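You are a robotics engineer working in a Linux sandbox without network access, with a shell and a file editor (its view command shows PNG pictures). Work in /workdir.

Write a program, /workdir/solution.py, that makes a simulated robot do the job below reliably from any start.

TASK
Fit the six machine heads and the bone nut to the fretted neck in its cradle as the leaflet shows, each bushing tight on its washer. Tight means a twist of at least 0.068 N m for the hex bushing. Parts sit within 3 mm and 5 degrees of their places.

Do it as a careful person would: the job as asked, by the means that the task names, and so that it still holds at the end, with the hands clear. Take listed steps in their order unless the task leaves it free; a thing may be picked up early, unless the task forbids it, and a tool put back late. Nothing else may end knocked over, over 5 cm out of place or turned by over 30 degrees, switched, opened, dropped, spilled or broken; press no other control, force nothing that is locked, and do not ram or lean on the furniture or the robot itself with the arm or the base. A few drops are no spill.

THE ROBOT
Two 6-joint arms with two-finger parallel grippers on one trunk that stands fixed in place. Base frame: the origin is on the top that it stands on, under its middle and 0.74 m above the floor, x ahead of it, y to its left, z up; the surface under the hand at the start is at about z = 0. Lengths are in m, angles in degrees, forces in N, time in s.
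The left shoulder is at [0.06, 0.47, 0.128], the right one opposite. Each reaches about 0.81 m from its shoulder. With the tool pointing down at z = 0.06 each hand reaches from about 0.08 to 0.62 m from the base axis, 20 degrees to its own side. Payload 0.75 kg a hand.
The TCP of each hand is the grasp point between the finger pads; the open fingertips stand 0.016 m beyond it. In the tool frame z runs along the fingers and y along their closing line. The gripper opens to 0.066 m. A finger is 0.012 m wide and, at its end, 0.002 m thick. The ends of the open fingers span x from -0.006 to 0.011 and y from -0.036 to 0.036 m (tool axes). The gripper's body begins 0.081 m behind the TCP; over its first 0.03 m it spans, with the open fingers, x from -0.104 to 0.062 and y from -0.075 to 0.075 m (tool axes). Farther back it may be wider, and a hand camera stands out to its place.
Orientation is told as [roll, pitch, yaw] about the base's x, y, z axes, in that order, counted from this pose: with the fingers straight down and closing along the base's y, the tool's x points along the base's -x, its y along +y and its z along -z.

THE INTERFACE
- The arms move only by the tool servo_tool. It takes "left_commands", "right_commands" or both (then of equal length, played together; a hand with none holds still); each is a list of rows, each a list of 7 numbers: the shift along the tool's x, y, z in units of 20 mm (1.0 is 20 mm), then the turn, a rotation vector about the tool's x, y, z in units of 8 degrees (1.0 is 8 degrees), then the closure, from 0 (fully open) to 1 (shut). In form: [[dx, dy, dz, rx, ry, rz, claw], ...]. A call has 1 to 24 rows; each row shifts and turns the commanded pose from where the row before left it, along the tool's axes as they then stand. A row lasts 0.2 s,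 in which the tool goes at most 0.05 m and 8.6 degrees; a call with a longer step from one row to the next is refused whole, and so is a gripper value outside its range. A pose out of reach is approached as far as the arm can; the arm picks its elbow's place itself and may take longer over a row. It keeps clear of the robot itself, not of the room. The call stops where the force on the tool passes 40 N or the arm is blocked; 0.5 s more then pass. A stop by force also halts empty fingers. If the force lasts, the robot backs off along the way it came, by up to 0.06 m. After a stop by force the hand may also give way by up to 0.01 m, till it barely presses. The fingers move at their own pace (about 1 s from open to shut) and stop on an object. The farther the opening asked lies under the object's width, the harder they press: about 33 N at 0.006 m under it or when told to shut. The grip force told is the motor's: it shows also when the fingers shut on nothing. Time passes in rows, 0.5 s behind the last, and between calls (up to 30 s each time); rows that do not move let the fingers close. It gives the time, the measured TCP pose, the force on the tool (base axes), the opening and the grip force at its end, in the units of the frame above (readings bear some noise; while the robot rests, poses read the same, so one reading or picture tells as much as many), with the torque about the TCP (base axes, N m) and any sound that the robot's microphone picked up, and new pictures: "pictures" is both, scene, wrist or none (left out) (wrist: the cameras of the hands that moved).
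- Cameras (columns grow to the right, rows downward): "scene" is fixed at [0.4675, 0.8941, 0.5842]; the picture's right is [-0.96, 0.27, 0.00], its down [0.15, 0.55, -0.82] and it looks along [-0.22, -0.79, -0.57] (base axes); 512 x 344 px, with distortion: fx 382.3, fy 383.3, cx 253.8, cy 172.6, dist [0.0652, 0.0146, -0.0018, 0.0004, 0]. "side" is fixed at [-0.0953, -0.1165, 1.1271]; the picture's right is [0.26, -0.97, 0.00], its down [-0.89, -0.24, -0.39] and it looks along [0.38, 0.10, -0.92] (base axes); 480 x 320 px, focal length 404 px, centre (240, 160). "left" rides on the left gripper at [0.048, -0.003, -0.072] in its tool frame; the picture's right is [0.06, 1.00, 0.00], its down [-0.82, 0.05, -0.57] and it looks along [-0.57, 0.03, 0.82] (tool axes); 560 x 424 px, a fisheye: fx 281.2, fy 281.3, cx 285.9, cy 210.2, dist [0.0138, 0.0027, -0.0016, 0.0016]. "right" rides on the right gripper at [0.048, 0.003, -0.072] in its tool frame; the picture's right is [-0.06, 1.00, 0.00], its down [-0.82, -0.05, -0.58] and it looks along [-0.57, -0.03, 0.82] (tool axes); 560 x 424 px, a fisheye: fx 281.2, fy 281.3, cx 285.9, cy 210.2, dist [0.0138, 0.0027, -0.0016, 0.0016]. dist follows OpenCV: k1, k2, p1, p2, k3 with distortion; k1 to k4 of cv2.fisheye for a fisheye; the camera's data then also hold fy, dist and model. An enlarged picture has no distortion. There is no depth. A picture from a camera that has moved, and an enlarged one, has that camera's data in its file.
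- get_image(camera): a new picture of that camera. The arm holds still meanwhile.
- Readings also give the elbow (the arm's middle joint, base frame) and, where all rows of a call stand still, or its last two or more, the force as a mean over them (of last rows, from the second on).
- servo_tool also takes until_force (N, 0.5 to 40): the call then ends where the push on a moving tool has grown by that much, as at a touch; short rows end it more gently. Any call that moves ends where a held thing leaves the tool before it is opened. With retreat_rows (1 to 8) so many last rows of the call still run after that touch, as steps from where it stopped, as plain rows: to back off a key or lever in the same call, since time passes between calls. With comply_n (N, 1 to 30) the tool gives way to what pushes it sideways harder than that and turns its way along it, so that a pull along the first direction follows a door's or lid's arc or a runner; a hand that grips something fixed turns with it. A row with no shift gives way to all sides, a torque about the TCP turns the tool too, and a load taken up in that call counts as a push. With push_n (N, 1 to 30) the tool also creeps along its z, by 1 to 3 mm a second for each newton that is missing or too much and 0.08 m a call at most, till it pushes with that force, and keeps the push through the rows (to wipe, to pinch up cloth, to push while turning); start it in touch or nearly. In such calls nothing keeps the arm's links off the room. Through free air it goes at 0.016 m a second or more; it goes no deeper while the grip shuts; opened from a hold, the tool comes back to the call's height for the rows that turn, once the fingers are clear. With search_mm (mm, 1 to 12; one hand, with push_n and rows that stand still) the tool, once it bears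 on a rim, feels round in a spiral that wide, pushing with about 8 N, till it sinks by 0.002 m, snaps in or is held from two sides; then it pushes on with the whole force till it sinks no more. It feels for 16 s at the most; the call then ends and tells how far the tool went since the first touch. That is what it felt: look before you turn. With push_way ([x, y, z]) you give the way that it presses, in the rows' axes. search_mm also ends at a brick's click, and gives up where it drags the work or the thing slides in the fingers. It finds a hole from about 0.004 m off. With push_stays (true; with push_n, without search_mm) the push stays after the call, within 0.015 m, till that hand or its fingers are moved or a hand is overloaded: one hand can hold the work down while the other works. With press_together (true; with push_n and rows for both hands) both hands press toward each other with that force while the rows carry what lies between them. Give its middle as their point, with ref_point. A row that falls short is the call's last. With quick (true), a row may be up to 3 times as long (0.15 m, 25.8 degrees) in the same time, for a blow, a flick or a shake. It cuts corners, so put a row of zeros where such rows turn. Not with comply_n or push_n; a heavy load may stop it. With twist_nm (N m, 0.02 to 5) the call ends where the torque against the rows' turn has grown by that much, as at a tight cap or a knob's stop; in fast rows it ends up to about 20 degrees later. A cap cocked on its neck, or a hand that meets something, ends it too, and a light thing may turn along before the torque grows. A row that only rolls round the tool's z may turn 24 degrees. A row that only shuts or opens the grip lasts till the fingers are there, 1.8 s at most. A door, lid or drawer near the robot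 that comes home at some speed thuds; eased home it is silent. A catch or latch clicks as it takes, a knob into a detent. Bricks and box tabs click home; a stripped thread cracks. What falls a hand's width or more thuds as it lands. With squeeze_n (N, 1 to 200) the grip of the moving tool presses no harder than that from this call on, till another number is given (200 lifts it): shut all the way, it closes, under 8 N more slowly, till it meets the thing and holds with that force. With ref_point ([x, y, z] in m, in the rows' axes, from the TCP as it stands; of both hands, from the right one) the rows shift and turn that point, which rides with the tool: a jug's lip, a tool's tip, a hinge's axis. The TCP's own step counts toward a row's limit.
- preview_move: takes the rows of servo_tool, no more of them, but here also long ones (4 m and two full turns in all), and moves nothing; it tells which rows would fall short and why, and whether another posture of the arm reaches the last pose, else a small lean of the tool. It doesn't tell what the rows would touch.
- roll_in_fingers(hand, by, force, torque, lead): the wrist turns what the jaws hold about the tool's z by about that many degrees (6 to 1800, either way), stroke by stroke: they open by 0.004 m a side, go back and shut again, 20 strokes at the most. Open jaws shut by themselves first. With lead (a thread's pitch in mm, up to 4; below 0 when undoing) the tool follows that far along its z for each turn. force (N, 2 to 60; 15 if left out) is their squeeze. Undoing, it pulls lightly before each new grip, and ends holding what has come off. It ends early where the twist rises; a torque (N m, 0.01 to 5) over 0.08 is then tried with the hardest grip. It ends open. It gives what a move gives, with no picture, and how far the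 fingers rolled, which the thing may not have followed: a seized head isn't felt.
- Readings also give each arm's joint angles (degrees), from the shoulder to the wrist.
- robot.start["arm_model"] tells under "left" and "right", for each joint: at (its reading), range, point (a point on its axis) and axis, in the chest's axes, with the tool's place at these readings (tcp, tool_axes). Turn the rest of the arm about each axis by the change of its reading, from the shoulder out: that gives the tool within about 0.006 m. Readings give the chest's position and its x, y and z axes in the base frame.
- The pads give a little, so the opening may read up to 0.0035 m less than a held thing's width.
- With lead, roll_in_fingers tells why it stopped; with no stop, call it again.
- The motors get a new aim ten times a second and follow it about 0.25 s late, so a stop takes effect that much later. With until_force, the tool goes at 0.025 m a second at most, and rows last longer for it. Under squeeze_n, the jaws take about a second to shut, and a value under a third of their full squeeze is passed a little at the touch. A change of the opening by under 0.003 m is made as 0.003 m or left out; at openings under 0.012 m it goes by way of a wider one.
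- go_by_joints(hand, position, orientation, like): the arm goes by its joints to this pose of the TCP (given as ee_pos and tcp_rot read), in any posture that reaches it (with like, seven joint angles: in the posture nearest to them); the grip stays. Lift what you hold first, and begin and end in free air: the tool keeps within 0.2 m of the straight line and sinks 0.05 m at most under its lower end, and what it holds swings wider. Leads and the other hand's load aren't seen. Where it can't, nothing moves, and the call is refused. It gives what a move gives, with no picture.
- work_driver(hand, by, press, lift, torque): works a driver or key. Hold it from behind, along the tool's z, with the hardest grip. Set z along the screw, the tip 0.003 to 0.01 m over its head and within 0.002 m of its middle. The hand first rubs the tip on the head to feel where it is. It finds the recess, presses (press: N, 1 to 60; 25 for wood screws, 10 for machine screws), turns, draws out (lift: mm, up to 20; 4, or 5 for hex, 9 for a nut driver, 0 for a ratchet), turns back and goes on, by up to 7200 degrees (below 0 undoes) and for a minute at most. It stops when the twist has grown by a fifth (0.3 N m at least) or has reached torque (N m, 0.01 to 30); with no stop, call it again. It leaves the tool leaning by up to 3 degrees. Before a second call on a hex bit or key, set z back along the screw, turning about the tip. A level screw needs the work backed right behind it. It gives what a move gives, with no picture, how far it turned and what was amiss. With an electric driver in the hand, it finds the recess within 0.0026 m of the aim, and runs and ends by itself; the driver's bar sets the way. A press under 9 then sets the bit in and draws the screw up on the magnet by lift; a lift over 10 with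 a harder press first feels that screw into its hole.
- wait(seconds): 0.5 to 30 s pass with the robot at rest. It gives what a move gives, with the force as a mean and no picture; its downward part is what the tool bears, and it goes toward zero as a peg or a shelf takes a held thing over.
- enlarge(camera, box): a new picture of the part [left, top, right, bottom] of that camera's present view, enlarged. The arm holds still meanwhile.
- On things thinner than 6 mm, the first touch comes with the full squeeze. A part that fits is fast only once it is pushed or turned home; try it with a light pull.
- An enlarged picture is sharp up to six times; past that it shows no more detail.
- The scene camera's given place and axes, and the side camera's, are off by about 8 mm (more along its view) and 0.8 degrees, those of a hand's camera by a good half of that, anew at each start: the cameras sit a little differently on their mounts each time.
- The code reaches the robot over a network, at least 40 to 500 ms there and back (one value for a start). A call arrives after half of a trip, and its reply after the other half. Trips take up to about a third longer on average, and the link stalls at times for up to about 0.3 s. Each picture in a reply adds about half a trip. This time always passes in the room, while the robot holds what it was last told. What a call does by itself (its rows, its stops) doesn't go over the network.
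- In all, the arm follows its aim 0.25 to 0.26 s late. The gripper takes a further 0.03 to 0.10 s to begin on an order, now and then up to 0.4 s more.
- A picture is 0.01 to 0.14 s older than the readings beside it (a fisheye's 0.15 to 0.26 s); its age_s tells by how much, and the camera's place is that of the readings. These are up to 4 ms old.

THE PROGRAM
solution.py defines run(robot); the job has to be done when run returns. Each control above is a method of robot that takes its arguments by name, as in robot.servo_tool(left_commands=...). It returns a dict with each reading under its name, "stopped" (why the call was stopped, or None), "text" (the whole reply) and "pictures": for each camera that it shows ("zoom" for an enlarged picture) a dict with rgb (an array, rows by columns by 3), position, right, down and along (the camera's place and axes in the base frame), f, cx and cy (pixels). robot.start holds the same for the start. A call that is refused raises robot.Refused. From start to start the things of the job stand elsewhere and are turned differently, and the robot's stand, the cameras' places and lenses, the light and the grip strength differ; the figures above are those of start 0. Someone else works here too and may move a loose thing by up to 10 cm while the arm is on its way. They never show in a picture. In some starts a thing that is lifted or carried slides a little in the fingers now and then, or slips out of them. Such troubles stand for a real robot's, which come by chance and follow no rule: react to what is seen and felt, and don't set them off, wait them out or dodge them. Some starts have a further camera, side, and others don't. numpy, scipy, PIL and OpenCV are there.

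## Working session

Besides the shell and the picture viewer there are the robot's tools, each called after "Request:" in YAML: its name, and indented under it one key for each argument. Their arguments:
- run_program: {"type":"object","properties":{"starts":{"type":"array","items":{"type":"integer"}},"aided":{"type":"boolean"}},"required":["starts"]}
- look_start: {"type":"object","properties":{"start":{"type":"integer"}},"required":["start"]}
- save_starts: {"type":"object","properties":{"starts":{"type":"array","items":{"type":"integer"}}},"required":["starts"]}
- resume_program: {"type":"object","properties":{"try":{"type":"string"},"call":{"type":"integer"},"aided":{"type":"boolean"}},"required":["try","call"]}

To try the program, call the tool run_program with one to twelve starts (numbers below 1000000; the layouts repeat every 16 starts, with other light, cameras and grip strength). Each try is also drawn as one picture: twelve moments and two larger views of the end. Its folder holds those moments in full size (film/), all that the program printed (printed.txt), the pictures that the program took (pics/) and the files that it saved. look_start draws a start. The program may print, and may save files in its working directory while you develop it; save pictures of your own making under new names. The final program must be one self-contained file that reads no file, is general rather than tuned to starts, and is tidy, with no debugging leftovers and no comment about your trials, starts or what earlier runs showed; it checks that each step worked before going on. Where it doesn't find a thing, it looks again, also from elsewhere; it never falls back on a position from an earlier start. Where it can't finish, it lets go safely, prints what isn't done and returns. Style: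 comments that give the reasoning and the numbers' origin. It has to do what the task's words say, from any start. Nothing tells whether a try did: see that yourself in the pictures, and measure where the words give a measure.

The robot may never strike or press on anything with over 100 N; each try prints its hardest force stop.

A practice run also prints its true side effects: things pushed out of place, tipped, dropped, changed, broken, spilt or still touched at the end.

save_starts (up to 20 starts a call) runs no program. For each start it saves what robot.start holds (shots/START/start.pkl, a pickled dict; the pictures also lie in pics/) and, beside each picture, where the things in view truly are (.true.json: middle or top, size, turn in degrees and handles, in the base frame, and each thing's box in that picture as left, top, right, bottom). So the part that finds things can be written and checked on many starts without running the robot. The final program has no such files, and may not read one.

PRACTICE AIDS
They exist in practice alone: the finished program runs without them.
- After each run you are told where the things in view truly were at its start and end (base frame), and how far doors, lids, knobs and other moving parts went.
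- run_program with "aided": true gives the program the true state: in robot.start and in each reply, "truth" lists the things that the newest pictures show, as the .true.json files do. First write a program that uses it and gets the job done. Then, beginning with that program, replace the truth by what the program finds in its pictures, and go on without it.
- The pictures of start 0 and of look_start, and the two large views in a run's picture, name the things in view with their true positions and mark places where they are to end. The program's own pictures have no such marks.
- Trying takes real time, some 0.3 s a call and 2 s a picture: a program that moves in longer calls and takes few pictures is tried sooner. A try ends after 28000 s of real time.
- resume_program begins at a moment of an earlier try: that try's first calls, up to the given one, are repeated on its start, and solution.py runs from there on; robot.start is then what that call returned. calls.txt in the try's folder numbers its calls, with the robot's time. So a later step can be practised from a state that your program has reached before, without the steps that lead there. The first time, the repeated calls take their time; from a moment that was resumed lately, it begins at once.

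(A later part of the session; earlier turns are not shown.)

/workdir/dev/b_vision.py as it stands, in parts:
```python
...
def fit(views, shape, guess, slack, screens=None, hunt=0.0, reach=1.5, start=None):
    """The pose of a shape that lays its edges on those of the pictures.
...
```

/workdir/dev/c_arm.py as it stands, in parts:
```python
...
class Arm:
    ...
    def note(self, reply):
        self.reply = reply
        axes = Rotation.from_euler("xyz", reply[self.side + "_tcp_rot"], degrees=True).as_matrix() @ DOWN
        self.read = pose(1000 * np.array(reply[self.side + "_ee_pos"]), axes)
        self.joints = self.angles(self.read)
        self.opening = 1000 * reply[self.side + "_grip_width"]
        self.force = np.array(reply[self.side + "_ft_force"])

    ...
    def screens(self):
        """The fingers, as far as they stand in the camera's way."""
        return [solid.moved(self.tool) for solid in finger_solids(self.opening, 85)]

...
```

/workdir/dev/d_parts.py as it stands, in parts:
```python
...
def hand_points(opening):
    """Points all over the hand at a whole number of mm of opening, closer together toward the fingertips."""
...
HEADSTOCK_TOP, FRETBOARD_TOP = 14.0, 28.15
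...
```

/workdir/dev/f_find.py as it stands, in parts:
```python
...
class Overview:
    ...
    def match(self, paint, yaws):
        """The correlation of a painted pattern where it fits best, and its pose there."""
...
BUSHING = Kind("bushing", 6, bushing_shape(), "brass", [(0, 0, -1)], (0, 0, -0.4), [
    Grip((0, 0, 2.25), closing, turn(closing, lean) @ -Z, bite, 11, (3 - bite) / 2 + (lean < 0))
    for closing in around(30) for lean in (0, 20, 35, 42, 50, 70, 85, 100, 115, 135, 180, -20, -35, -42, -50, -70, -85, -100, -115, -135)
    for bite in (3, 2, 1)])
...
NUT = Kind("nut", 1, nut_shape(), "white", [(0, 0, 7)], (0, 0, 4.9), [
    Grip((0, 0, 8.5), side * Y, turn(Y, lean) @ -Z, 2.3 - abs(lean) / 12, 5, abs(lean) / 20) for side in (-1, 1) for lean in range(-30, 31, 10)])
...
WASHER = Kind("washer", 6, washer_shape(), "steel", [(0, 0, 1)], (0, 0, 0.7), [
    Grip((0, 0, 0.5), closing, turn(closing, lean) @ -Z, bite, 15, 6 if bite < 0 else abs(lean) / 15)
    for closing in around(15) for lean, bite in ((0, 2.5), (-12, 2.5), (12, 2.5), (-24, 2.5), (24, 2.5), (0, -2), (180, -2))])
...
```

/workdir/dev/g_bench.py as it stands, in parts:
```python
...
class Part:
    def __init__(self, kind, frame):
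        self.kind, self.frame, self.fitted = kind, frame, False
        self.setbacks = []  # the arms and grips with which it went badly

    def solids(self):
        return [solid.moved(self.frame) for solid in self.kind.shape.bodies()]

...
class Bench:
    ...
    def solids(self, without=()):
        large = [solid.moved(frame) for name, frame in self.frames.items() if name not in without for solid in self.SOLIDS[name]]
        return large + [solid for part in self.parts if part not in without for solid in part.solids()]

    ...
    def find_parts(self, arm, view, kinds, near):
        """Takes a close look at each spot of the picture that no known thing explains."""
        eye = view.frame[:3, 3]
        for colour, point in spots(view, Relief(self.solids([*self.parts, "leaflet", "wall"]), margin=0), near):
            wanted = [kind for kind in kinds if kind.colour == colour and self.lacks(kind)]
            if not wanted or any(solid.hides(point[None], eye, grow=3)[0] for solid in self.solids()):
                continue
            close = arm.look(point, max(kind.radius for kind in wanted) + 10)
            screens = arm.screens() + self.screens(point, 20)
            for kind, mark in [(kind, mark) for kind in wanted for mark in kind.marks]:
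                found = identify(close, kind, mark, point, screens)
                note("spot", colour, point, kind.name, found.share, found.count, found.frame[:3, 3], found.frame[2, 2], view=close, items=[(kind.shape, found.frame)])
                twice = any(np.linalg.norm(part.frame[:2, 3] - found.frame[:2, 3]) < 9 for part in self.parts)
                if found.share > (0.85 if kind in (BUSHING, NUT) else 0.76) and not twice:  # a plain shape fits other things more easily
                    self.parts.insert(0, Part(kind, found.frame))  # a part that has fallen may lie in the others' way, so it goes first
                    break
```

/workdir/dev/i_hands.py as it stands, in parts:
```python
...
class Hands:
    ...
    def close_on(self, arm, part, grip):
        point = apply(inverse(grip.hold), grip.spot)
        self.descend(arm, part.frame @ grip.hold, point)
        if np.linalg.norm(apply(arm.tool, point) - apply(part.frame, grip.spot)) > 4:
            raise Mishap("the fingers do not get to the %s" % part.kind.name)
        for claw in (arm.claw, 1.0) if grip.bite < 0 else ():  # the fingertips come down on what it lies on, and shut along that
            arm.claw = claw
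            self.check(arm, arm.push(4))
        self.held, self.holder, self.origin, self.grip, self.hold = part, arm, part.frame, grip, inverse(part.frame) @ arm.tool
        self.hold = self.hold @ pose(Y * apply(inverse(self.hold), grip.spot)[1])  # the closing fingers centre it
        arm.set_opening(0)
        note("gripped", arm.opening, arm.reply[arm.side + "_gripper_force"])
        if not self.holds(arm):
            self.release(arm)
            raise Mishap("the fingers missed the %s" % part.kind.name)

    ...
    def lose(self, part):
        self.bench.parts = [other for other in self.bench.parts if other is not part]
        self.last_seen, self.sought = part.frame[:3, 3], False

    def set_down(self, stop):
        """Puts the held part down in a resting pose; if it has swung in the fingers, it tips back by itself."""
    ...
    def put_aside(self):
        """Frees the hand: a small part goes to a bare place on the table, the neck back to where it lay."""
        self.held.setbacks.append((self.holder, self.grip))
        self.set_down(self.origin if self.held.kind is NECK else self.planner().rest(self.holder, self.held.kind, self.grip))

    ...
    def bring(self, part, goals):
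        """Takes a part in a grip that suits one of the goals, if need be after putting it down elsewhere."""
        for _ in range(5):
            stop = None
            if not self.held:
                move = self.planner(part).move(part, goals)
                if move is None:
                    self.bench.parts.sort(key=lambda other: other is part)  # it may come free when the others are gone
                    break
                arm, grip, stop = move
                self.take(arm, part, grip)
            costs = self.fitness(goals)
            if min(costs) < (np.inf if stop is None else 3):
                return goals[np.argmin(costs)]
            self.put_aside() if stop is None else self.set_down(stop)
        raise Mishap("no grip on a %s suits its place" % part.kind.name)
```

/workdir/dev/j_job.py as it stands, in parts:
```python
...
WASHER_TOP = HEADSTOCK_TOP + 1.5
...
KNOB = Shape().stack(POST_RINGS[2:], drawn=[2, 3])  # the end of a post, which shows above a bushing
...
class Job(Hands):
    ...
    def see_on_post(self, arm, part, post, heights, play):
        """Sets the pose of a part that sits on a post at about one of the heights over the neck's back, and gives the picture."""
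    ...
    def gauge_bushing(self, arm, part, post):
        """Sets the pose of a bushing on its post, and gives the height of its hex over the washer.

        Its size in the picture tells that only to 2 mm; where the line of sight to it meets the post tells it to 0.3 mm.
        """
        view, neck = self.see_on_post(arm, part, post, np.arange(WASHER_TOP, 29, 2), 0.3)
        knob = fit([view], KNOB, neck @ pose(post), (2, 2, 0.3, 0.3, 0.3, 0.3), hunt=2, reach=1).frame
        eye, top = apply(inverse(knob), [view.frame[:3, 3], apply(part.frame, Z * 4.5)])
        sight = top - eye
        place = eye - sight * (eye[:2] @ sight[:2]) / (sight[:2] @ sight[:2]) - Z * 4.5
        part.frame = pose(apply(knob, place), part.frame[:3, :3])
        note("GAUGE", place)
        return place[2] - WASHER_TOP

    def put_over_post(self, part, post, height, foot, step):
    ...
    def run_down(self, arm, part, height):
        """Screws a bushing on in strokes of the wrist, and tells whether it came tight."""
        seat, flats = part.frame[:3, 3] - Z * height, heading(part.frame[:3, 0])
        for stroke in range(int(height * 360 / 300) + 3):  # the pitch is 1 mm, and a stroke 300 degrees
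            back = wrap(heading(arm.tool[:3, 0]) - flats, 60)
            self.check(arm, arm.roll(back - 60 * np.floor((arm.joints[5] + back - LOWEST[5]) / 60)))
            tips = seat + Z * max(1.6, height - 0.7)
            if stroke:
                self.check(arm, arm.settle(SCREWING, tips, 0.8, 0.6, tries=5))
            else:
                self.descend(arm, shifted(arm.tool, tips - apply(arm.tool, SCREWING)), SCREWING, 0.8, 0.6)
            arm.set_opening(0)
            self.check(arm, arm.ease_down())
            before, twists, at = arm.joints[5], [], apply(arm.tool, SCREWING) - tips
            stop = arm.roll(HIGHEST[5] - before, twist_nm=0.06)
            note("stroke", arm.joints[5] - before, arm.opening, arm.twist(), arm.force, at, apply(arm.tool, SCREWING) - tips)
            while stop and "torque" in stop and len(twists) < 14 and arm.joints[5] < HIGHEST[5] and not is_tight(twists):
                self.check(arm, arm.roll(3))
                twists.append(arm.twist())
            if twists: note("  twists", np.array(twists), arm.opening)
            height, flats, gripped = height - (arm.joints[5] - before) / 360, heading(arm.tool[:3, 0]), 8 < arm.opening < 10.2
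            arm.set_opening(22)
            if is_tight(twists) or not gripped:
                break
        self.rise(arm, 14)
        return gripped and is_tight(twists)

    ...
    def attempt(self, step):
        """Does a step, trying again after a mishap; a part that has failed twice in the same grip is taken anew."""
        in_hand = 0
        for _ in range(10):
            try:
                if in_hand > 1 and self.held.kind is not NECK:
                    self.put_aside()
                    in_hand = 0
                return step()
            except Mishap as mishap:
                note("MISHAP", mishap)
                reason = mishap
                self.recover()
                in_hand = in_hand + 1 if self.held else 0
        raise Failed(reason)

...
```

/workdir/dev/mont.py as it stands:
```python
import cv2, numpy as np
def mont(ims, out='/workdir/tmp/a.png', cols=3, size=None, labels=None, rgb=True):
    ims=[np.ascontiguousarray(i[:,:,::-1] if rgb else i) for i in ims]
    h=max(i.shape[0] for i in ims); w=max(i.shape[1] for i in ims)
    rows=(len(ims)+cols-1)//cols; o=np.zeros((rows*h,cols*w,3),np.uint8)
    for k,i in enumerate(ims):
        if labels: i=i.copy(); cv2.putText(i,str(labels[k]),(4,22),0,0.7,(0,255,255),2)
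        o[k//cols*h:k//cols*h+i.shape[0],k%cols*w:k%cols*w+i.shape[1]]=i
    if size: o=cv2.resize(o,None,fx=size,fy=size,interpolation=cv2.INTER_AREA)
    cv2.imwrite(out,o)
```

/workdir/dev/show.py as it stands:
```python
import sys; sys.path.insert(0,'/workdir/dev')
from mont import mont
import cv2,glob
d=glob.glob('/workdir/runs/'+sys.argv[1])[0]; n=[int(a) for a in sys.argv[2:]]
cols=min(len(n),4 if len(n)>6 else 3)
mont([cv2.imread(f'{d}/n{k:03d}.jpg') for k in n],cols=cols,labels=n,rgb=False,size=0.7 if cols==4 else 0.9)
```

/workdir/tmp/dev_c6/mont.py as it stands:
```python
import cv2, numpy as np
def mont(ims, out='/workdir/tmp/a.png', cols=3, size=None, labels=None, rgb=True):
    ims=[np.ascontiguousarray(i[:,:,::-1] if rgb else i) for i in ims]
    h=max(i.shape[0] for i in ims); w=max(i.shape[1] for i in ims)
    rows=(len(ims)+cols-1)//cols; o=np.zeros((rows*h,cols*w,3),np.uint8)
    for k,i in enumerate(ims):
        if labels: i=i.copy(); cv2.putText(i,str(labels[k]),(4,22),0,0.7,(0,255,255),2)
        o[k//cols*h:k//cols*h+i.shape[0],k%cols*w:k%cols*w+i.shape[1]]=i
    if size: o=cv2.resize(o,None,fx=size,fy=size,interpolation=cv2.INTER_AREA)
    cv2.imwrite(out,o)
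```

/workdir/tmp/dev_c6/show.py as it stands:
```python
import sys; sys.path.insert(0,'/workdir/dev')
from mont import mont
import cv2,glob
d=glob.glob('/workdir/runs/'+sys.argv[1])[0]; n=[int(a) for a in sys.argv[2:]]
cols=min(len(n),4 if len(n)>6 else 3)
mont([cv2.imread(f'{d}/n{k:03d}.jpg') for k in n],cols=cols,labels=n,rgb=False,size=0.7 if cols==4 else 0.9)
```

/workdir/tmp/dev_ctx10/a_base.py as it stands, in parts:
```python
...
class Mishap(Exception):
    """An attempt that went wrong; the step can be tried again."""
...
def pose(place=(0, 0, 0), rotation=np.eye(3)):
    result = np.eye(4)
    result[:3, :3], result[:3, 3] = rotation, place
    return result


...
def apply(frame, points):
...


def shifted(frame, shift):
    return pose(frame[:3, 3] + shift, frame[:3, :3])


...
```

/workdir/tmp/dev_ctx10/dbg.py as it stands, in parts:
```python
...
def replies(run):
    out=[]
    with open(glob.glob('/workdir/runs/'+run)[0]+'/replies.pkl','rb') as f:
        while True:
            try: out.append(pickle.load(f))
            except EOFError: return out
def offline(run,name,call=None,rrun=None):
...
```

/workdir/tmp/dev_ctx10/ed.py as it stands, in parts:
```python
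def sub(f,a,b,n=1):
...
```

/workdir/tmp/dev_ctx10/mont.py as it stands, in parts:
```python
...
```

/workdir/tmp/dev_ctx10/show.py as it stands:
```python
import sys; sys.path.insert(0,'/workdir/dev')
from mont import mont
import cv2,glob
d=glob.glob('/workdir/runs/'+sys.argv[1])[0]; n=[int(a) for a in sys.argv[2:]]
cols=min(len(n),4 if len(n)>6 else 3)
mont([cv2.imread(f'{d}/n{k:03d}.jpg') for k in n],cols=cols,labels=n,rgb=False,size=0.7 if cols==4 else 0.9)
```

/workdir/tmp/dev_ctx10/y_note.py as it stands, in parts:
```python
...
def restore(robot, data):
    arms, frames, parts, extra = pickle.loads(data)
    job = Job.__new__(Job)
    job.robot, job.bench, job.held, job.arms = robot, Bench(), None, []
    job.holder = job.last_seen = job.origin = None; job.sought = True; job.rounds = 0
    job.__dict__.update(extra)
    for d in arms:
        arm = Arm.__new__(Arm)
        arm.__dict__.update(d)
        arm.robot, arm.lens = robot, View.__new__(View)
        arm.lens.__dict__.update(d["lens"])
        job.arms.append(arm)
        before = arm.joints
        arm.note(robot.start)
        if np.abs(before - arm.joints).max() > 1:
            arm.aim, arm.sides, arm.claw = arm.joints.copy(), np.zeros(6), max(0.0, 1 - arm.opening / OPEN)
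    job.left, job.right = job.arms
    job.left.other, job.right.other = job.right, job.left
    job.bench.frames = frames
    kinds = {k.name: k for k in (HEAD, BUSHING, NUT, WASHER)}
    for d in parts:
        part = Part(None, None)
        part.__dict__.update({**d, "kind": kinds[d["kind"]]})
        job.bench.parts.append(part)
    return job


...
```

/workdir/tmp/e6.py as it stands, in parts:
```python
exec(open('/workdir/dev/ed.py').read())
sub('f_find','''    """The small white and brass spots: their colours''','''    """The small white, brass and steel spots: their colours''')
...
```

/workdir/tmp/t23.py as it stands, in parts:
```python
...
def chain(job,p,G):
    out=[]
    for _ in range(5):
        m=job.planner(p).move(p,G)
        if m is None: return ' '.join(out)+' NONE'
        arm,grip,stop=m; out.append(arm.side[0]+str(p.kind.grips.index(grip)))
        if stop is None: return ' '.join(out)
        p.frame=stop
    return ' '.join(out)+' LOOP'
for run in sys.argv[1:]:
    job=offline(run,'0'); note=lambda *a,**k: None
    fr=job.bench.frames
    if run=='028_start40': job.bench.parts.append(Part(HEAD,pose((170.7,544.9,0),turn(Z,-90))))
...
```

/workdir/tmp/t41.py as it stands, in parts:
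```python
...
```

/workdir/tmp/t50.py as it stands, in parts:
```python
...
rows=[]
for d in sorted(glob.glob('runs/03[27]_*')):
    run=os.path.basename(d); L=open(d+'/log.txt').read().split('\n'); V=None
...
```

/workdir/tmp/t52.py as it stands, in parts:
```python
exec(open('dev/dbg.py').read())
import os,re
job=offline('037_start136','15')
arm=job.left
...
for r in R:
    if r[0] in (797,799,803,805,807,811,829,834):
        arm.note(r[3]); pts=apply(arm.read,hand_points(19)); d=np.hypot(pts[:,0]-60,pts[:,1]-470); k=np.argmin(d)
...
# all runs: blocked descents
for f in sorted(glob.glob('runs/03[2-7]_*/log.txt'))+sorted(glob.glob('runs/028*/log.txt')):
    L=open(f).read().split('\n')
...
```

```bash
cd /workdir && sed -i 's/if r\[0\] in (797,799,803,805,807,811,829,834):/if r[0] in (798,800,803,805,808,811,829,834) and "left_tcp_rot" in r[3]:/' tmp/t52.py && python3 tmp/t52.py | tail -n +5 | cut -c1-200
```

```text
798 [ -57.59  -10.96  144.25   19.68   78.19 -162.05] [181.8 400.8  66.3] nearest 87 [139.15 434.39 200.44] [-109.   31.  -90.] elbow [0.0611, 0.4692, 0.4339] ['stopped', 't']
800 [ -57.51  -10.95  144.27   19.63   78.18 -161.98] [181.7 401.   66.2] nearest 87 [139.2  434.57 200.4 ] [-109.   31.  -90.] elbow [0.0611, 0.4692, 0.4339] ['stopped', 't']
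803 [ -58.55   -5.    140.66   19.48   78.25 -162.28] [188.5 384.7  59.7] nearest 105 [149.14 414.06 195.83] [-109.   31.  -90.] elbow [0.077, 0.4411, 0.4321] ['stopped', 't']
805 [-55.97 -29.44 129.54  17.41 103.2   14.86] [176.8 400.8 191.6] nearest 89 [133.52 419.39 273.86] [ 67. -20. -64.] elbow [0.0071, 0.549, 0.419] ['stopped', 't']
808 [-55.6  -15.05 146.11  18.22  73.49  20.47] [182.5 396.9  61.9] nearest 87 [ 97.28 391.62 133.85] [ 38. -80. -68.] elbow [0.049, 0.4859, 0.4331] ['stopped', 't']
811 [-56.39  -8.61 142.73  18.11  73.13  20.36] [189.6 382.2  54.1] nearest 106 [106.33 375.2  128.16] [ 38. -80. -68.] elbow [0.068, 0.4581, 0.4341] ['stopped', 't']
829 [-15.12  -5.76 141.97  -7.6   71.57  -3.29] [193.6 407.9  40.5] nearest 113 [168.09 436.72 127.12] [ 67.  20. -64.] elbow [0.0891, 0.4619, 0.4319] ['stopped', 't']
834 [-15.39   5.99 138.62  -6.2   71.59  -4.41] [196.8 411.1  15.1] nearest 129 [183.67 434.35 106.05] [ 67.  20. -64.] elbow [0.147, 0.4458, 0.4201] ['stopped', 't']
032_start40 [540 762] plan bushing [184.18 423.     5.37] cost 4.58 direct left grip 281  [ 12.5  -20.71  40.09] 9.93
032_start40 [548 791] plan bushing [183.75 422.75   4.88] cost 5.15 direct left grip 608  [ 13.27 -21.46  46.8 ] 8.67
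032_start40 [556 818] plan bushing [183.49 422.05   4.33] cost 7.08 direct left grip 281  [ 11.77 -19.22  40.16] 8.65
032_start40 [564 847] plan bushing [183.66 422.76   4.94] cost 7.65 direct left grip 608  [ 13.57 -22.    46.29] 9.24Traceback (most recent call last):
  File "/workdir/tmp/t52.py", line 20, in <module>
    pl=[x for x in L[:i] if '] plan' in x][-1]; print(f[5:-8],pl[:90],L[i-1].split('->')[-1])
       ~~~~~~~~~~~~~~~~~~~~~~~~~~~~~~~~~~~^^^^
IndexError: list index out of range
```

```bash
cd /workdir && cat > tmp/t53.py <<'EOF'
exec(open('dev/dbg.py').read())
import os,re
job=offline('037_start136','15'); arm=job.left
out=[]
for d in sorted(glob.glob('runs/03[27]_*'))+sorted(glob.glob('runs/028_*')):
    run=os.path.basename(d)
    if not os.path.exists(d+'/replies.pkl'): continue
    R={r[0]:r[3] for r in replies(run)}
    for l in open(d+'/log.txt'):
        m=re.match(r'\[(\d+) \d+\] (gripped|MISHAP the fingers do not get)',l)
        if m and 'left_tcp_rot' in R[int(m[1])]:
            arm.note(R[int(m[1])]); pts=apply(arm.read,hand_points(19)); pts=pts[pts[:,2]<215]
            if len(pts) and arm.read[2,3]<90:
                dd=np.hypot(pts[:,0]-60,pts[:,1]-470); out.append((dd.min(),run,m[2][:7],arm.read[:3,3].round(),arm.joints.round(),pts[np.argmin(dd)].round()))
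out.sort(key=lambda o:o[0])
for o in out[:26]: print('%.0f'%o[0],*o[1:])
EOF
python3 tmp/t53.py
```

```text
71 028_start44 gripped [130. 342.  34.] [-75. -19. 152.  12.  59.  41.] [ 75. 400. 111.]
88 037_start136 gripped [184. 538.  33.] [ 24. -18. 151.   4.  60.  19.] [134. 518. 111.]
99 032_start102 gripped [106. 303.  35.] [-71. -21. 151.  -4.  51.  46.] [ 53. 371. 106.]
100 037_start134 gripped [106. 304.  34.] [-71. -20. 151.  -4.  51.  47.] [ 54. 371. 107.]
103 032_start108 gripped [136. 340.  33.] [-59. -14. 147.  -0.  62.   4.] [110. 380. 113.]
103 032_start40 MISHAP  [188. 381.  54.] [-58.  -9. 143.  19.  72.  19.] [104. 376. 126.]
103 032_start40 MISHAP  [188. 383.  54.] [-57.  -9. 143.  18.  73.  20.] [104. 376. 127.]
104 037_start111 gripped [132. 361.  32.] [-54.  -5. 144.  -2.  71.   1.] [123. 388. 121.]
105 037_start136 MISHAP  [188. 385.  60.] [ -59.   -5.  141.   19.   78. -162.] [149. 414. 196.]
106 037_start136 MISHAP  [190. 382.  54.] [-56.  -9. 143.  18.  73.  20.] [106. 375. 128.]
106 037_start136 MISHAP  [190. 381.  59.] [-57. -10. 142.  18.  74.  21.] [106. 375. 133.]
106 032_start111 gripped [132. 360.  33.] [-55.  -5. 144.  -1.  71.   1.] [124. 386. 122.]
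106 037_start134 gripped [163. 330.  17.] [-65.  -7. 146.  12.  56.  37.] [ 97. 370.  97.]
107 032_start40 MISHAP  [189. 384.  62.] [ -59.   -5.  140.   19.   79. -161.] [151. 414. 199.]
107 037_start136 MISHAP  [188. 385.  59.] [ -59.   -5.  141.   20.   78. -161.] [152. 414. 195.]
108 032_start40 MISHAP  [188. 385.  62.] [ -60.   -5.  140.   20.   79. -161.] [151. 412. 199.]
108 032_start40 gripped [185. 536.  30.] [ 19.  -5. 144.   6.  69.  13.] [157. 518. 118.]
109 032_start102 gripped [163. 329.  18.] [-64.  -7. 145.  11.  57.  36.] [ 96. 367.  99.]
110 032_start40 gripped [225. 363.  22.] [ -0.  -6. 151. -41.  54. 140.] [161. 427. 118.]
117 028_start45 gripped [175. 348.  33.] [-47. -11. 145.   0.  61.  -7.] [148. 393. 112.]
118 032_start109 gripped [174. 348.  34.] [-47. -11. 145.   0.  61.  -7.] [149. 392. 114.]
119 037_start131 gripped [174. 304.  33.] [-57. -16. 148.   2.  47. -97.] [139. 380. 135.]
124 028_start39 gripped [217. 397.  34.] [-26. -10. 144.   1.  61.   1.] [170. 413. 113.]
126 028_start33 gripped [217. 320.  36.] [ -42.  -14.  146.   -2.   46. -106.] [160. 393. 135.]
126 037_start139 gripped [158. 305.  35.] [-59. -17. 148.  -1.  49.   3.] [121. 360. 100.]
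126 032_start103 gripped [216. 397.  33.] [-26.  -9. 143.   2.  62.   1.] [172. 413. 113.]
```

```bash
cd /workdir && awk '/CHECKPOINT 15/,/CHECKPOINT 16/' runs/037_start132/log.txt | grep -vE "in hand" | tail -38 | cut -c1-170; python3 dev/show.py 037_start132 179 181 183
```

```text
[761 1118] gripped 10.40 30.20
[763 1120] see 0.94 222 moved [ 0.11  0.24 -0.1 ] [-0.17 -0.08 -0.4 ] #174
[765 1125] see 0.91 213 moved [ 0.98  1.55 -0.51] [-0.22 -0.24  0.21] #175
[766 1125] see 0.94 223 moved [-0.    0.01  0.12] [-0.2  0.  -0.1] #176
[769 1130] descend [-1.4  2.1  3. ] [0.  0.6 3.7] -> [-0.31 -0.21  2.5 ] 0.53
[774 1134] sink 10.45 [-0.4 -0.1 10.1  0.2] [-0.8  0.9  7.2  0.3] [ 0.3 -0.4  4.6  0.7] [-0.3 -0.2  1.1  0.1] [ 0.2 -0.7  0.4  1. ]
[775 1134] see 0.91 222 moved [-0.02  0.03 -0.  ] [ 0.31  0.17 -0.01] #177
[775 1134] sunk 10.09 [ 0.17 -0.62  0.35] 0.18
[780 1144] see 0.82 200 moved [ 0.11  1.19 -0.56] [-0.37 -0.17 -0.09] #178
[781 1144] ON POST bushing 0.96 [-0.08 -0.29 22.72] [0.4  0.65 1.59] #179
[781 1144] GAUGE [ 0.01  0.01 21.3 ]
[786 1152] descend [-1.4 -1.4  7.7] [0.3 0.1 5. ] [ 0.8 -0.4  4.2] -> [-0.11  0.79 -0.5 ] 0.43
[788 1157] stroke 289.36 9.20 0.04 [ 1.4 -4.6  8. ] [-0.11  0.88 -1.  ] [ 0.14  0.49 -1.61]
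[794 1169] stroke 299.65 9.20 0.03 [-0.4  0.2  2.9] [ 0.09  1.03 -0.79] [ 0.24 -0.12 -1.11]
[798 1179] stroke 299.59 9.10 0.01 [-2.6  2.8  0.2] [-0.24 -0.25 -0.56] [ 0.54 -0.42 -1.17]
[802 1188] stroke 299.81 9.20 -0.04 [ 1.5 -3.1  1.2] [-0.58 -0.12 -0.52] [ 0.78 -0.62 -1.03]
[806 1198] stroke 299.54 9.20 0.04 [-2.7  4.3  0.3] [-0.49 -0.02 -0.19] [ 0.73  0.01 -0.61]
[813 1210] stroke 300.65 9.10 0.01 [ 0.7 -3.8  0.1] [-0.56 -0.69  2.  ] [ 0.87 -0.56  1.59]
[820 1223] stroke 299.95 9.20 -0.02 [-0.9  1.   0.4] [-0.38 -0.75  0.1 ] [ 0.6  -0.18 -0.41]
[828 1234] STOPPED servo_tool stopped in row 5 (left hand): the torque grew by the amount asked; the commanded pose is now the measured one
[828 1234] stroke 93.74 9.10 -0.11 [ 2.2 -4.3  2.5] [-0.59  0.28  0.4 ] [-1.26  1.19  0.53]
[834 1240]   twists [0.08 0.1  0.1  0.15 0.14 0.18] 9.20
[838 1244] see 0.86 203 moved [-0.12  1.34 -1.41] [-0.35 -0.26 -0.16] #180
[839 1244] ON POST bushing 0.84 [ 0.52 -1.05 20.32] [-0.36 -0.2  25.64] #181
[839 1244] GAUGE [ 0.04  0.02 22.95]
[847 1256] descend [-1.8 -0.5  4.7] [0.9 0.6 5.7] [ 0.7 -0.1  4.6] -> [ 0.61 -0.08  0.62] 0.19
[849 1264] stroke 312.47 4.30 0.01 [ 1.3 -3.8  3.1] [-0.02 -0.38  0.32] [ 0.93 -1.42 -0.49]
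[853 1272] see 0.87 193 moved [-0.19  1.11 -1.42] [-0.25 -0.04 -0.04] #182
[854 1272] ON POST bushing 0.91 [-0.1   0.15 18.05] [-0.27 -0.34 25.97] #183
[854 1272] GAUGE [ 0.07  0.03 15.3 ]
[861 1283] descend [-1.1 -1.8  5.2] [0.1 1.2 3. ] [ 1.3 -0.7  5. ] -> [-0.13 -0.8  -0.43] 0.15
[863 1285] STOPPED servo_tool stopped in row 2 (left hand): the torque grew by the amount asked; the commanded pose is now the measured one
[863 1285] stroke 4.55 9.20 -0.13 [ 2.5 -3.8  3.6] [-0.16 -0.9  -0.63] [-0.3  -1.   -0.63]
[867 1288]   twists [0.07 0.14 0.16 0.14] 9.20
[871 1296] see 0.86 187 moved [ 0.29  0.85 -0.85] [-0.31 -0.5   0.23] #184
[872 1296] ON POST bushing 0.91 [-0.1   0.41 16.78] [ 0.01 -0.1  12.48] #185
[872 1296] GAUGE [ 0.01  0.   15.31]
[872 1296] CHECKPOINT 16
```

View /workdir/tmp/a.png

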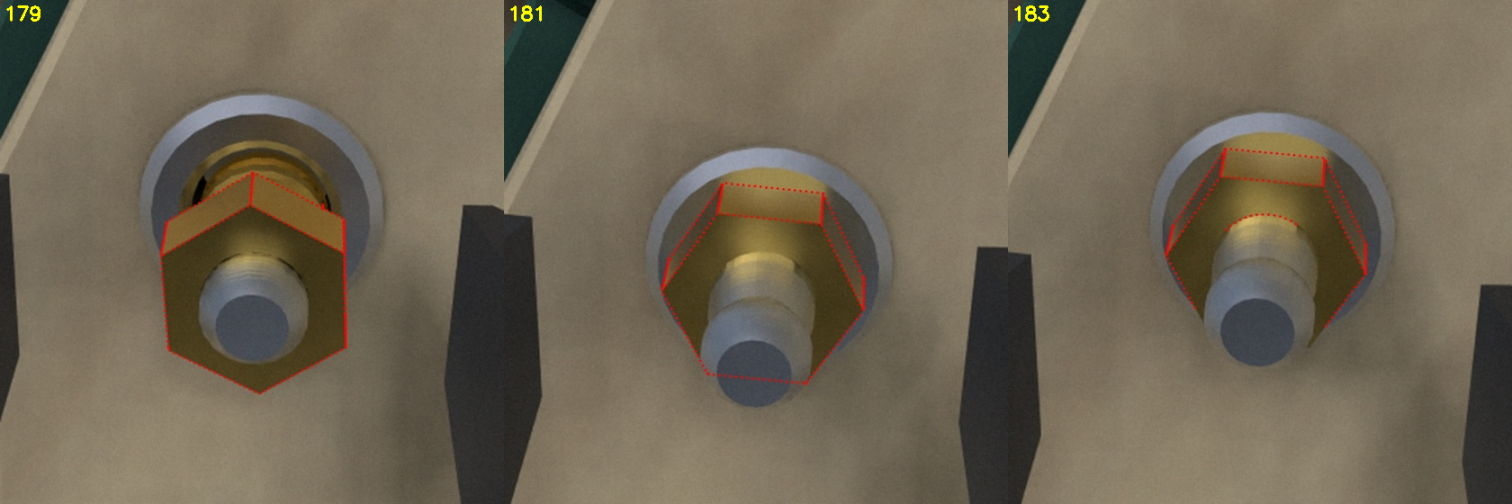

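```bash
cd /workdir && cat dev/ed.py && python3 - <<'EOF'
exec(open('dev/ed.py').read())
sub('j_job','''        Its size in the picture tells that only to 2 mm; where the line of sight to it meets the post tells it to 0.3 mm.
        """
        view, neck = self.see_on_post(arm, part, post, np.arange(WASHER_TOP, 29, 2), 0.3)
        knob = fit([view], KNOB, neck @ pose(post), (2, 2, 0.3, 0.3, 0.3, 0.3), hunt=2, reach=1).frame
''','''        Its size in the picture tells that only to 2 mm; where the line of sight to it meets the post tells it to 0.3 mm.
        The washer's four rings tell how far off the headstock is better than the part of its outline that shows.
        """
        view, neck = self.see_on_post(arm, part, post, np.arange(WASHER_TOP, 29, 2), 0.3)
        seat = neck @ pose(post + Z * HEADSTOCK_TOP)
        washer = fit([view], WASHER.shape, seat, (2, 2, 3, 0.5, 0.5, 1), [arm.screens() + part.solids()], hunt=2, reach=1)
        if washer.share < 0.55:
            raise Mishap("no washer shows under a bushing")
        neck = shifted(neck, Z * (washer.frame - seat)[2, 3])
        knob = fit([view], KNOB, neck @ pose(post), (2, 2, 0.3, 0.3, 0.3, 0.3), hunt=2, reach=1).frame
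''')
sub('j_job','note("GAUGE", place)','note("GAUGE", place, "washer", washer.share, (washer.frame - seat)[2, 3])')
sub('j_job','''            tips = seat + Z * max(1.6, height - 0.7)
''','''            tips = seat + Z * max(3.0, height)  # on the 4.5 mm hex, but well off the thin washer, which they would wedge down
''')
sub('j_job','for _ in range(10):\n            try:','for _ in range(12):\n            try:')
sub('g_bench','''                if found.share > (0.85 if kind in (BUSHING, NUT) else 0.76) and not twice:  # a plain shape fits other things more easily
''','''                # A plain shape, or a few edges of any shape, also fit other things.
                if found.share > (0.85 if kind in (BUSHING, NUT) else 0.76) and found.support > 7 and not twice:
''')
sub('g_bench','''        self.setbacks = []  # the arms and grips with which it went badly
''','''        self.setbacks = []  # the arms and grips with which it went badly where it lies
        self.deferred = False  # whether it was passed over for want of a grip
''')
sub('i_hands','''                if move is None:
                    self.bench.parts.sort(key=lambda other: other is part)  # it may come free when the others are gone
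                    break
''','''                if move is None:  # it may come free when the others are gone; if it does not, it may have been seen wrongly
                    self.lose(part) if part.deferred else self.bench.parts.sort(key=lambda other: other is part)
                    part.deferred = True
                    break
''')
sub('i_hands','''            self.put_aside() if stop is None else self.set_down(stop)
''','''            if stop is None:
                self.put_aside()
            else:
                self.set_down(stop)
                part.setbacks.clear()
''')
sub('i_hands','''            raise Mishap("the fingers do not get to the %s" % part.kind.name)
''','''            part.setbacks += [(arm, grip)] * 2  # as where the robot keeps the hand off itself, which it will do again
            raise Mishap("the fingers do not get to the %s" % part.kind.name)
''')
sub('y_note','''        part.__dict__.update({**d,''','''        part.__dict__.update({"deferred": False, **d,''')
EOF
for r in runs/037_*; do echo "== $r"; grep -E "MISHAP|FAILED|LOST" $r/log.txt | cut -c1-90 | grep -v "no grip on" | head -12; done
```

```text
def sub(f,a,b,n=1):
    f='/workdir/dev/'+f+'.py'; s=open(f).read(); assert s.count(a)>=1,(f,a); assert n==0 or s.count(a)==n,(f,a,s.count(a)); open(f,'w').write(s.replace(a,b))
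== runs/037_start106
[915 1761] MISHAP a bushing is no longer where it was
== runs/037_start111
[90 193] MISHAP a machine head has shifted in the fingers
[173 325] MISHAP a machine head is no longer where it was
== runs/037_start128
[231 323] MISHAP a machine head is no longer where it was
== runs/037_start130
[1077 1588] MISHAP the neck is not where it was
== runs/037_start131
[892 1411] MISHAP a bushing is no longer where it was
== runs/037_start132
[1228 1872] MISHAP the fingers missed the nut
[1231 1878] MISHAP a nut is no longer where it was
[1248 1916] MISHAP the fingers missed the nut
[1284 1979] MISHAP a nut is no longer where it was
== runs/037_start133
[247 364] MISHAP the neck is not where it was
[514 701] MISHAP a bushing has been moved
[547 737] MISHAP a bushing has shifted in the fingers
== runs/037_start134
== runs/037_start136
[628 832] MISHAP the bushing slipped from the fingers
[630 834] LOST bushing [545.82 331.76  68.63] #166
[659 901] MISHAP a bushing has been moved
[703 987] MISHAP a bushing has been moved
[803 1158] MISHAP the fingers do not get to the bushing
[811 1186] MISHAP the fingers do not get to the bushing
[819 1215] MISHAP the fingers do not get to the bushing
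[827 1243] MISHAP the fingers do not get to the bushing
== runs/037_start139
[108 183] MISHAP a machine head is no longer where it was
== runs/037_start142
== runs/037_start97
[217 332] MISHAP the fingers do not get to the machine head
```

```bash
cd /workdir && awk '/CHECKPOINT 19/,0' runs/037_start132/log.txt | cut -c1-190 | head -48; echo; grep -B6 -A8 "do not get to the machine" runs/037_start97/log.txt | cut -c1-190; echo;  grep -A60 "LOST bushing" runs/037_start136/log.txt | grep -vE "lookout|in hand" | cut -c1-150 | head -50
```

```text
[1193 1812] CHECKPOINT 19
[1193 1812] plan nut [506.07  40.82  -0.39] cost 3.29 direct right grip 7
[1196 1822] see 0.93 286 moved [-2.95  0.93  1.95] [-0.42  1.69 -0.35] #221
[1202 1830] descend [-1.3  0.1  5.2] [ 3.7 -0.7  5.2] [-0.6 -0.1 -0.6] -> [0.32 0.31 0.68] 0.55
[1206 1836] gripped 3.90 30.20
[1208 1837] see 0.89 188 moved [ 1.85  1.66 -0.39] [ 0.41 -0.79 -0.65] #222
[1208 1837] in hand True [-0.12 -0.01 -6.37] [-0.96  0.24 -0.19]
[1214 1850] descend [1.1 0.8 7.3] [1.5 1.1 5.8] [1.6 0.7 2.1] -> [1.57 0.26 0.33] 0.63
[1216 1853] plan nut [165.51 -99.74  -0.3 ] cost 1.00 direct right grip 3
[1218 1859] see 0.97 204 moved [-1.3   0.74 -0.13] [-0.54 -0.22 -1.15] #223
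[1225 1867] descend [-0.4 -3.5  3.9] [-1.  -0.8  2.6] [-0.7 -0.4  1.9] -> [-0.26  0.54  0.02] 0.30
[1226 1868] gripped 0.00 23.40
[1228 1872] MISHAP the fingers missed the nut
[1229 1873] plan nut [164.23 -99.05  -0.43] cost 1.03 direct right grip 10
[1231 1878] see 0.47 287 moved [1.09 2.   1.13] [ 2.03 -0.51  0.52] #224
[1231 1878] MISHAP a nut is no longer where it was
[1235 1890] lookout #225
[1237 1894] lookout #226
[1238 1894] spot white [164.96 -92.63   6.  ] nut 0.97 151 [162.99 -99.5    1.57] -0.03 #227
[1238 1894] plan nut [162.99 -99.5    1.57] cost 11.10 via left grip 15
[1240 1904] see 0.88 216 moved [-0.76  1.52  5.1 ] [ 2.92 -1.24 -0.07] #228
[1245 1911] descend [0.9 1.2 7.6] [0.4 0.1 5.3] [-0.5  1.1  1.6] -> [ 0.53 -0.54 -0.14] 0.32
[1246 1912] gripped 0.00 21.30
[1248 1916] MISHAP the fingers missed the nut
[1249 1917] plan nut [162.23 -97.98   6.39] cost 11.07 via left grip 47
[1251 1925] see 0.92 251 moved [ 2.69 -2.07 -5.3 ] [-3.49  2.05 -0.02] #229
[1254 1930] descend [-1.2 -1.7  9.9] [ 1.7 -1.1  7.3] [-0.6  0.4  0.2] -> [-0.62  0.36  0.16] 0.24
[1255 1931] gripped 40.90 29.70
[1257 1933] see 0.95 179 moved [ 0.03 -0.33 -0.15] [-41.44  25.81  -0.74] #230
[1257 1933] in hand True [ 0.11 -3.46  1.66] [-1.21 48.73 -0.23]
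[1263 1946] descend [-0.1 -1.1  6.3] [-0.6 -1.3  5.6] [-1.3 -0.8  2.9] -> [-1.94 -0.07  1.06] 0.16
[1265 1949] plan nut [327.88 328.43   2.49] cost 6.85 via left grip 51
[1267 1954] see 0.94 240 moved [-0.18  5.03 -0.48] [ 2.69 -0.38 -7.53] #231
[1272 1960] descend [ 0.4 -0.3  7.4] [ 0.4 -0.1  5.8] [-1.   1.3  1.3] -> [-0.05  0.74  0.06] 0.21
[1273 1962] gripped 40.90 30.30
[1275 1963] see 0.86 262 moved [0.1  0.47 0.47] [-4.05  0.29 -0.22] #232
[1275 1963] in hand True [-0.06 -0.06 -0.22] [-0.36 -3.87 -0.05]
[1280 1973] descend [-0.1 -0.3  5.8] [-0.1  0.2  6. ] [-0.6  1.4  3.3] -> [-0.09  0.95  1.1 ] 0.39
[1282 1976] plan nut [329.85 330.89  -0.3 ] cost 1.10 direct left grip 1
[1284 1979] see 0.49 265 moved [ 0.11 -5.28  0.58] [-3.29  0.35  0.54] #233
[1284 1979] MISHAP a nut is no longer where it was
[1287 1984] lookout #234
[1288 1984] spot white [328.57 332.18   6.  ] nut 0.92 240 [329.42 328.38   6.58] -0.05 #235
[1288 1984] plan nut [329.42 328.38   6.58] cost 7.33 via left grip 17
[1290 1994] see 0.89 250 moved [ 1.32  0.63 -1.48] [2.44 1.42 0.26] #236
[1296 2001] descend [ 0.8 -0.   7.1] [ 0.  -0.6  5.1] [-1.3 -0.4  2.3] -> [-0.38  0.31 -0.1 ] 0.43
[1297 2003] gripped 40.90 29.70
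[1299 2004] see 0.96 178 moved [ 0.01 -0.2  -0.44] [-6.46 -3.11  0.51] #237

[203 309] see 0.89 269 moved [ 0.47  0.15 -0.02] [-0.5   0.04  0.09] #78
[203 309] SEATED head [-0.2   0.38  0.28] [0.05 0.39 0.02]
[203 309] CHECKPOINT 4
[203 309] plan machine head [491.63  81.85  -0.16] cost 0.50 direct left grip 34
[206 320] see 0.91 308 moved [-1.21  0.87  0.21] [-0.15  0.34  0.06] #79
[217 332] descend [-2.2 -0.   4. ] [-1.3 -1.   5.6] [-0.7 -0.4  2.1] -> [ 0.98 -1.62  4.87] 0.96
[217 332] MISHAP the fingers do not get to the machine head
[218 334] plan machine head [490.31  82.67   0.02] cost 0.65 direct left grip 42
[220 335] see 0.93 225 moved [-0.01  0.18  0.13] [-0.11 -0.05 -0.19] #80
[231 348] descend [-1.8  0.4  6.9] [ 0.4 -2.   4.6] [-0.3  1.6 -0.4] -> [ 0.86 -2.19  1.38] 0.45
[232 350] gripped 4.10 32.70
[234 351] see 0.89 159 moved [0.39 0.28 0.71] [-0.33 -0.35 -0.59] #81
[234 351] in hand True [0.12 0.45 0.53] [ 0.17 -0.31 -0.61]
[236 354] see 0.90 270 moved [-0.02  0.45 -0.3 ] [-0.71  0.55 -0.11] #82
[237 354] see 0.89 158 moved [-0.02 -0.05  0.09] [-0.02 -0.   -0.06] #83

[630 834] LOST bushing [545.82 331.76  68.63] #166
[633 838] spot brass [571.89 355.84   6.  ] bushing 0.89 107 [573.26 356.22   5.9 ] -1.00 #168
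[633 838] plan bushing [573.26 356.22   5.9 ] cost 12.91 via left grip 332
[635 858] see 0.85 248 moved [ 1.77 -1.35 -0.25] [ 0.95  1.36 -0.21] #169
[645 868] descend [0.3 0.3 6.9] [0.7 0.1 5.6] [0.3 0.1 3.5] -> [-0.98 -0.12 -0.51] 0.61
[646 868] gripped 6.80 33.00
[648 870] see 0.91 134 moved [-0.75  0.75 -2.  ] [ 0.2   1.96 -0.31] #170
[655 884] descend [1.4 1.4 7.5] [2.  1.5 5.5] [-0.1  1.6  3.3] -> [0.78 0.42 3.31] 0.58
[657 886] plan bushing [162.6  209.86   4.5 ] cost 8.72 via left grip 1180
[659 901] see 0.88 167 moved [-0.29 -1.91  3.54] [  0.1    0.21 -21.34] #171
[659 901] MISHAP a bushing has been moved
[660 903] plan bushing [162.3  207.96   8.04] cost 13.52 via left grip 212
[662 918] see 0.85 230 moved [-0.42  1.52 -1.1 ] [-1.66 -0.28 -0.04] #172
[666 923] descend [ 0.3 -0.1  6.2] [-0.   1.   4.7] [0.5 0.6 2.3] -> [-0.06 -0.18  0.19] 0.11
[667 924] gripped 9.00 32.80
[669 926] see 0.89 197 moved [0.03 0.13 0.57] [-0.81 -0.18  0.1 ] #173
[678 935] descend [-0.3 -0.2  5.9] [-0.5  0.9  4.6] [-0.5  0.7  2.5] -> [-0.35  0.21  1.39] 0.15
[680 937] plan bushing [161.56 210.46   4.5 ] cost 8.72 via left grip 1180
[682 953] see 0.71 170 moved [ 1.15 -1.11  2.15] [-0.09  0.87  0.32] #174
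[688 960] descend [-3.  -0.7  7.4] [0.5 0.9 3.7] [ 0.7 -0.3  3. ] -> [-0.02 -0.    0.3 ] 0.37
[689 961] gripped 6.50 33.30
[691 962] see 0.94 127 moved [ 0.16 -1.66  2.67] [1.14 0.14 8.81] #175
[698 976] descend [0.3 1.  7.3] [0.4 1.1 5.8] [-2.   0.7  2.8] -> [0.32 0.62 0.84] 0.42
[700 979] plan bushing [331.65 332.86   4.94] cost 1.77 direct left grip 613
[703 987] see 0.95 255 moved [-6.66  0.13 -0.49] [  0.65  -0.76 -13.38] #176
[703 987] MISHAP a bushing has been moved
[704 989] plan bushing [324.62 333.26   4.42] cost 2.23 direct left grip 613
[706 990] see 0.96 242 moved [ 0.09 -0.13 -0.02] [0.23 0.16 0.96] #177
[710 995] descend [-0.7  0.5  6.5] [-0.2  0.   4.4] [ 0.6 -0.4  2.6] -> [-0.2   0.37  0.44] 0.16
[711 996] gripped 10.50 33.40
[713 998] see 0.94 209 moved [0.27 0.39 0.14] [0.78 1.15 0.02] #178
[715 1003] see 0.95 276 moved [-0.79  1.08  0.  ] [ 0.19 -0.33  0.02] #179
[716 1003] see 0.90 211 moved [-0.01 -0.02  0.07] [-0.24  0.11 -0.09] #180
[721 1010] descend [ 1.2 -0.5  6.6] [-0.1  0.7  2.8] -> [0.07 0.09 2.29] 0.53
[727 1015] sink 10.45 [-0.3  0.3  9.6  0. ] [-0.5  0.3  6.8  0.2] [ 0.1 -0.4  3.9  0.3] [-0.5 -0.4  1.7  1.1] [-0.5 -0.5  1.2  2.9] [-0.4 -0.3  0.7  4
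[728 1015] see 0.86 164 moved [ 0.37  0.54 -0.14] [ -6.24   0.36 -25.23] #181
[728 1015] sunk 9.78 [-0.23 -0.46  0.57] 6.77
[732 1024] see 0.86 213 moved [-0.13  0.64 -0.15] [ 0.01 -0.69 -0.06] #182
[733 1024] ON POST bushing 0.94 [-0.14 -0.01 22.92] [0.65 0.45 7.4 ] #183
[733 1024] GAUGE [-0.01 -0.01 21.32]
[739 1032] descend [0.1 0.8 7.9] [ 0.3 -0.5  4.8] [-0.9  1.2  1.5] -> [-0.23 -0.18  0.64] 0.18
[741 1038] stroke 288.88 9.00 0.05 [-2.3  0.9  2.9] [-0.32 -0.29  0.64] [-0.38 -0.51 -0.25]
[748 1051] stroke 298.92 9.00 0.03 [-3.6  3.6  3.5] [ 0.06 -0.1   0.33] [-0.89 -0.12 -0.53]
[752 1061] stroke 299.89 9.00 0.06 [-2.6  1.1  0.7] [-0.31  0.21 -0.59] [-0.41  0.19 -1.13]
[756 1070] stroke 300.24 9.00 0.06 [-2.2  0.9  0.2] [-0.1   0.57 -0.44] [-0.56  0.41 -0.76]
[761 1082] stroke 299.85 9.00 0.03 [ 0.1 -0.6 -0.1] [-0.19  0.3  -0.64] [-0.51  0.5  -0.84]
[769 1096] stroke 299.02 9.00 0.07 [-4.1  4.6  0.7] [-0.89 -0.3  -0.32] [ 0.22  0.04 -0.9 ]
[778 1110] stroke 300.25 9.00 0.07 [-3.9  2.5  2.2] [-0.38 -1.   -0.33] [ 0.43 -0.49 -0.7 ]
[787 1123] STOPPED servo_tool stopped in row 5 (left hand): the torque grew by the amount asked; the commanded pose is now the measured one
[787 1123] stroke 99.99 9.00 -0.06 [ 1.4 -0.5  0.9] [-0.23  0.9   0.11] [-0.53  0.21  0.63]
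```

```bash
cd /workdir && python3 dev/show.py 037_start132 222 223 224 227 228 229; python3 tmp/t41.py 037_start132 1219 1219 >/dev/null; grep -h -B3 "missed the" runs/03[27]_*/log.txt runs/028*/log.txt | grep -E "missed|descend" | cut -c1-140
```

```text
[1166 1618] descend [-2.1 -2.4  8.2] [-0.2  0.1  6.9] [ 0.4 -0.3  2.8] -> [0.65 0.12 3.78] 0.60
[1169 1621] MISHAP the fingers missed the nut
[1225 1867] descend [-0.4 -3.5  3.9] [-1.  -0.8  2.6] [-0.7 -0.4  1.9] -> [-0.26  0.54  0.02] 0.30
[1228 1872] MISHAP the fingers missed the nut
[1245 1911] descend [0.9 1.2 7.6] [0.4 0.1 5.3] [-0.5  1.1  1.6] -> [ 0.53 -0.54 -0.14] 0.32
[1248 1916] MISHAP the fingers missed the nutTraceback (most recent call last):
  File "/workdir/tmp/t41.py", line 12, in <module>
    print(r[0],'t%.1f'%x['t'],len(rows),'roll %6.1f'%(8*sum(q[5] for q in rows)),'claw %.2f'%rows[-1][6],1000*np.array(x['left_ee_pos']),'F',np.array(x['left_ft_force']),'Tz %.2f'%x['left_ft_torque'][2],'w %.1f g %.0f'%(1000*x['left_grip_width'],x['left_gripper_force']),'q',np.array(x['left_joint angles'])[[1,3,6]],(x['stopped'] or '')[:30])
                                                                                             ~~~~^^^^
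IndexError: list index out of range
```

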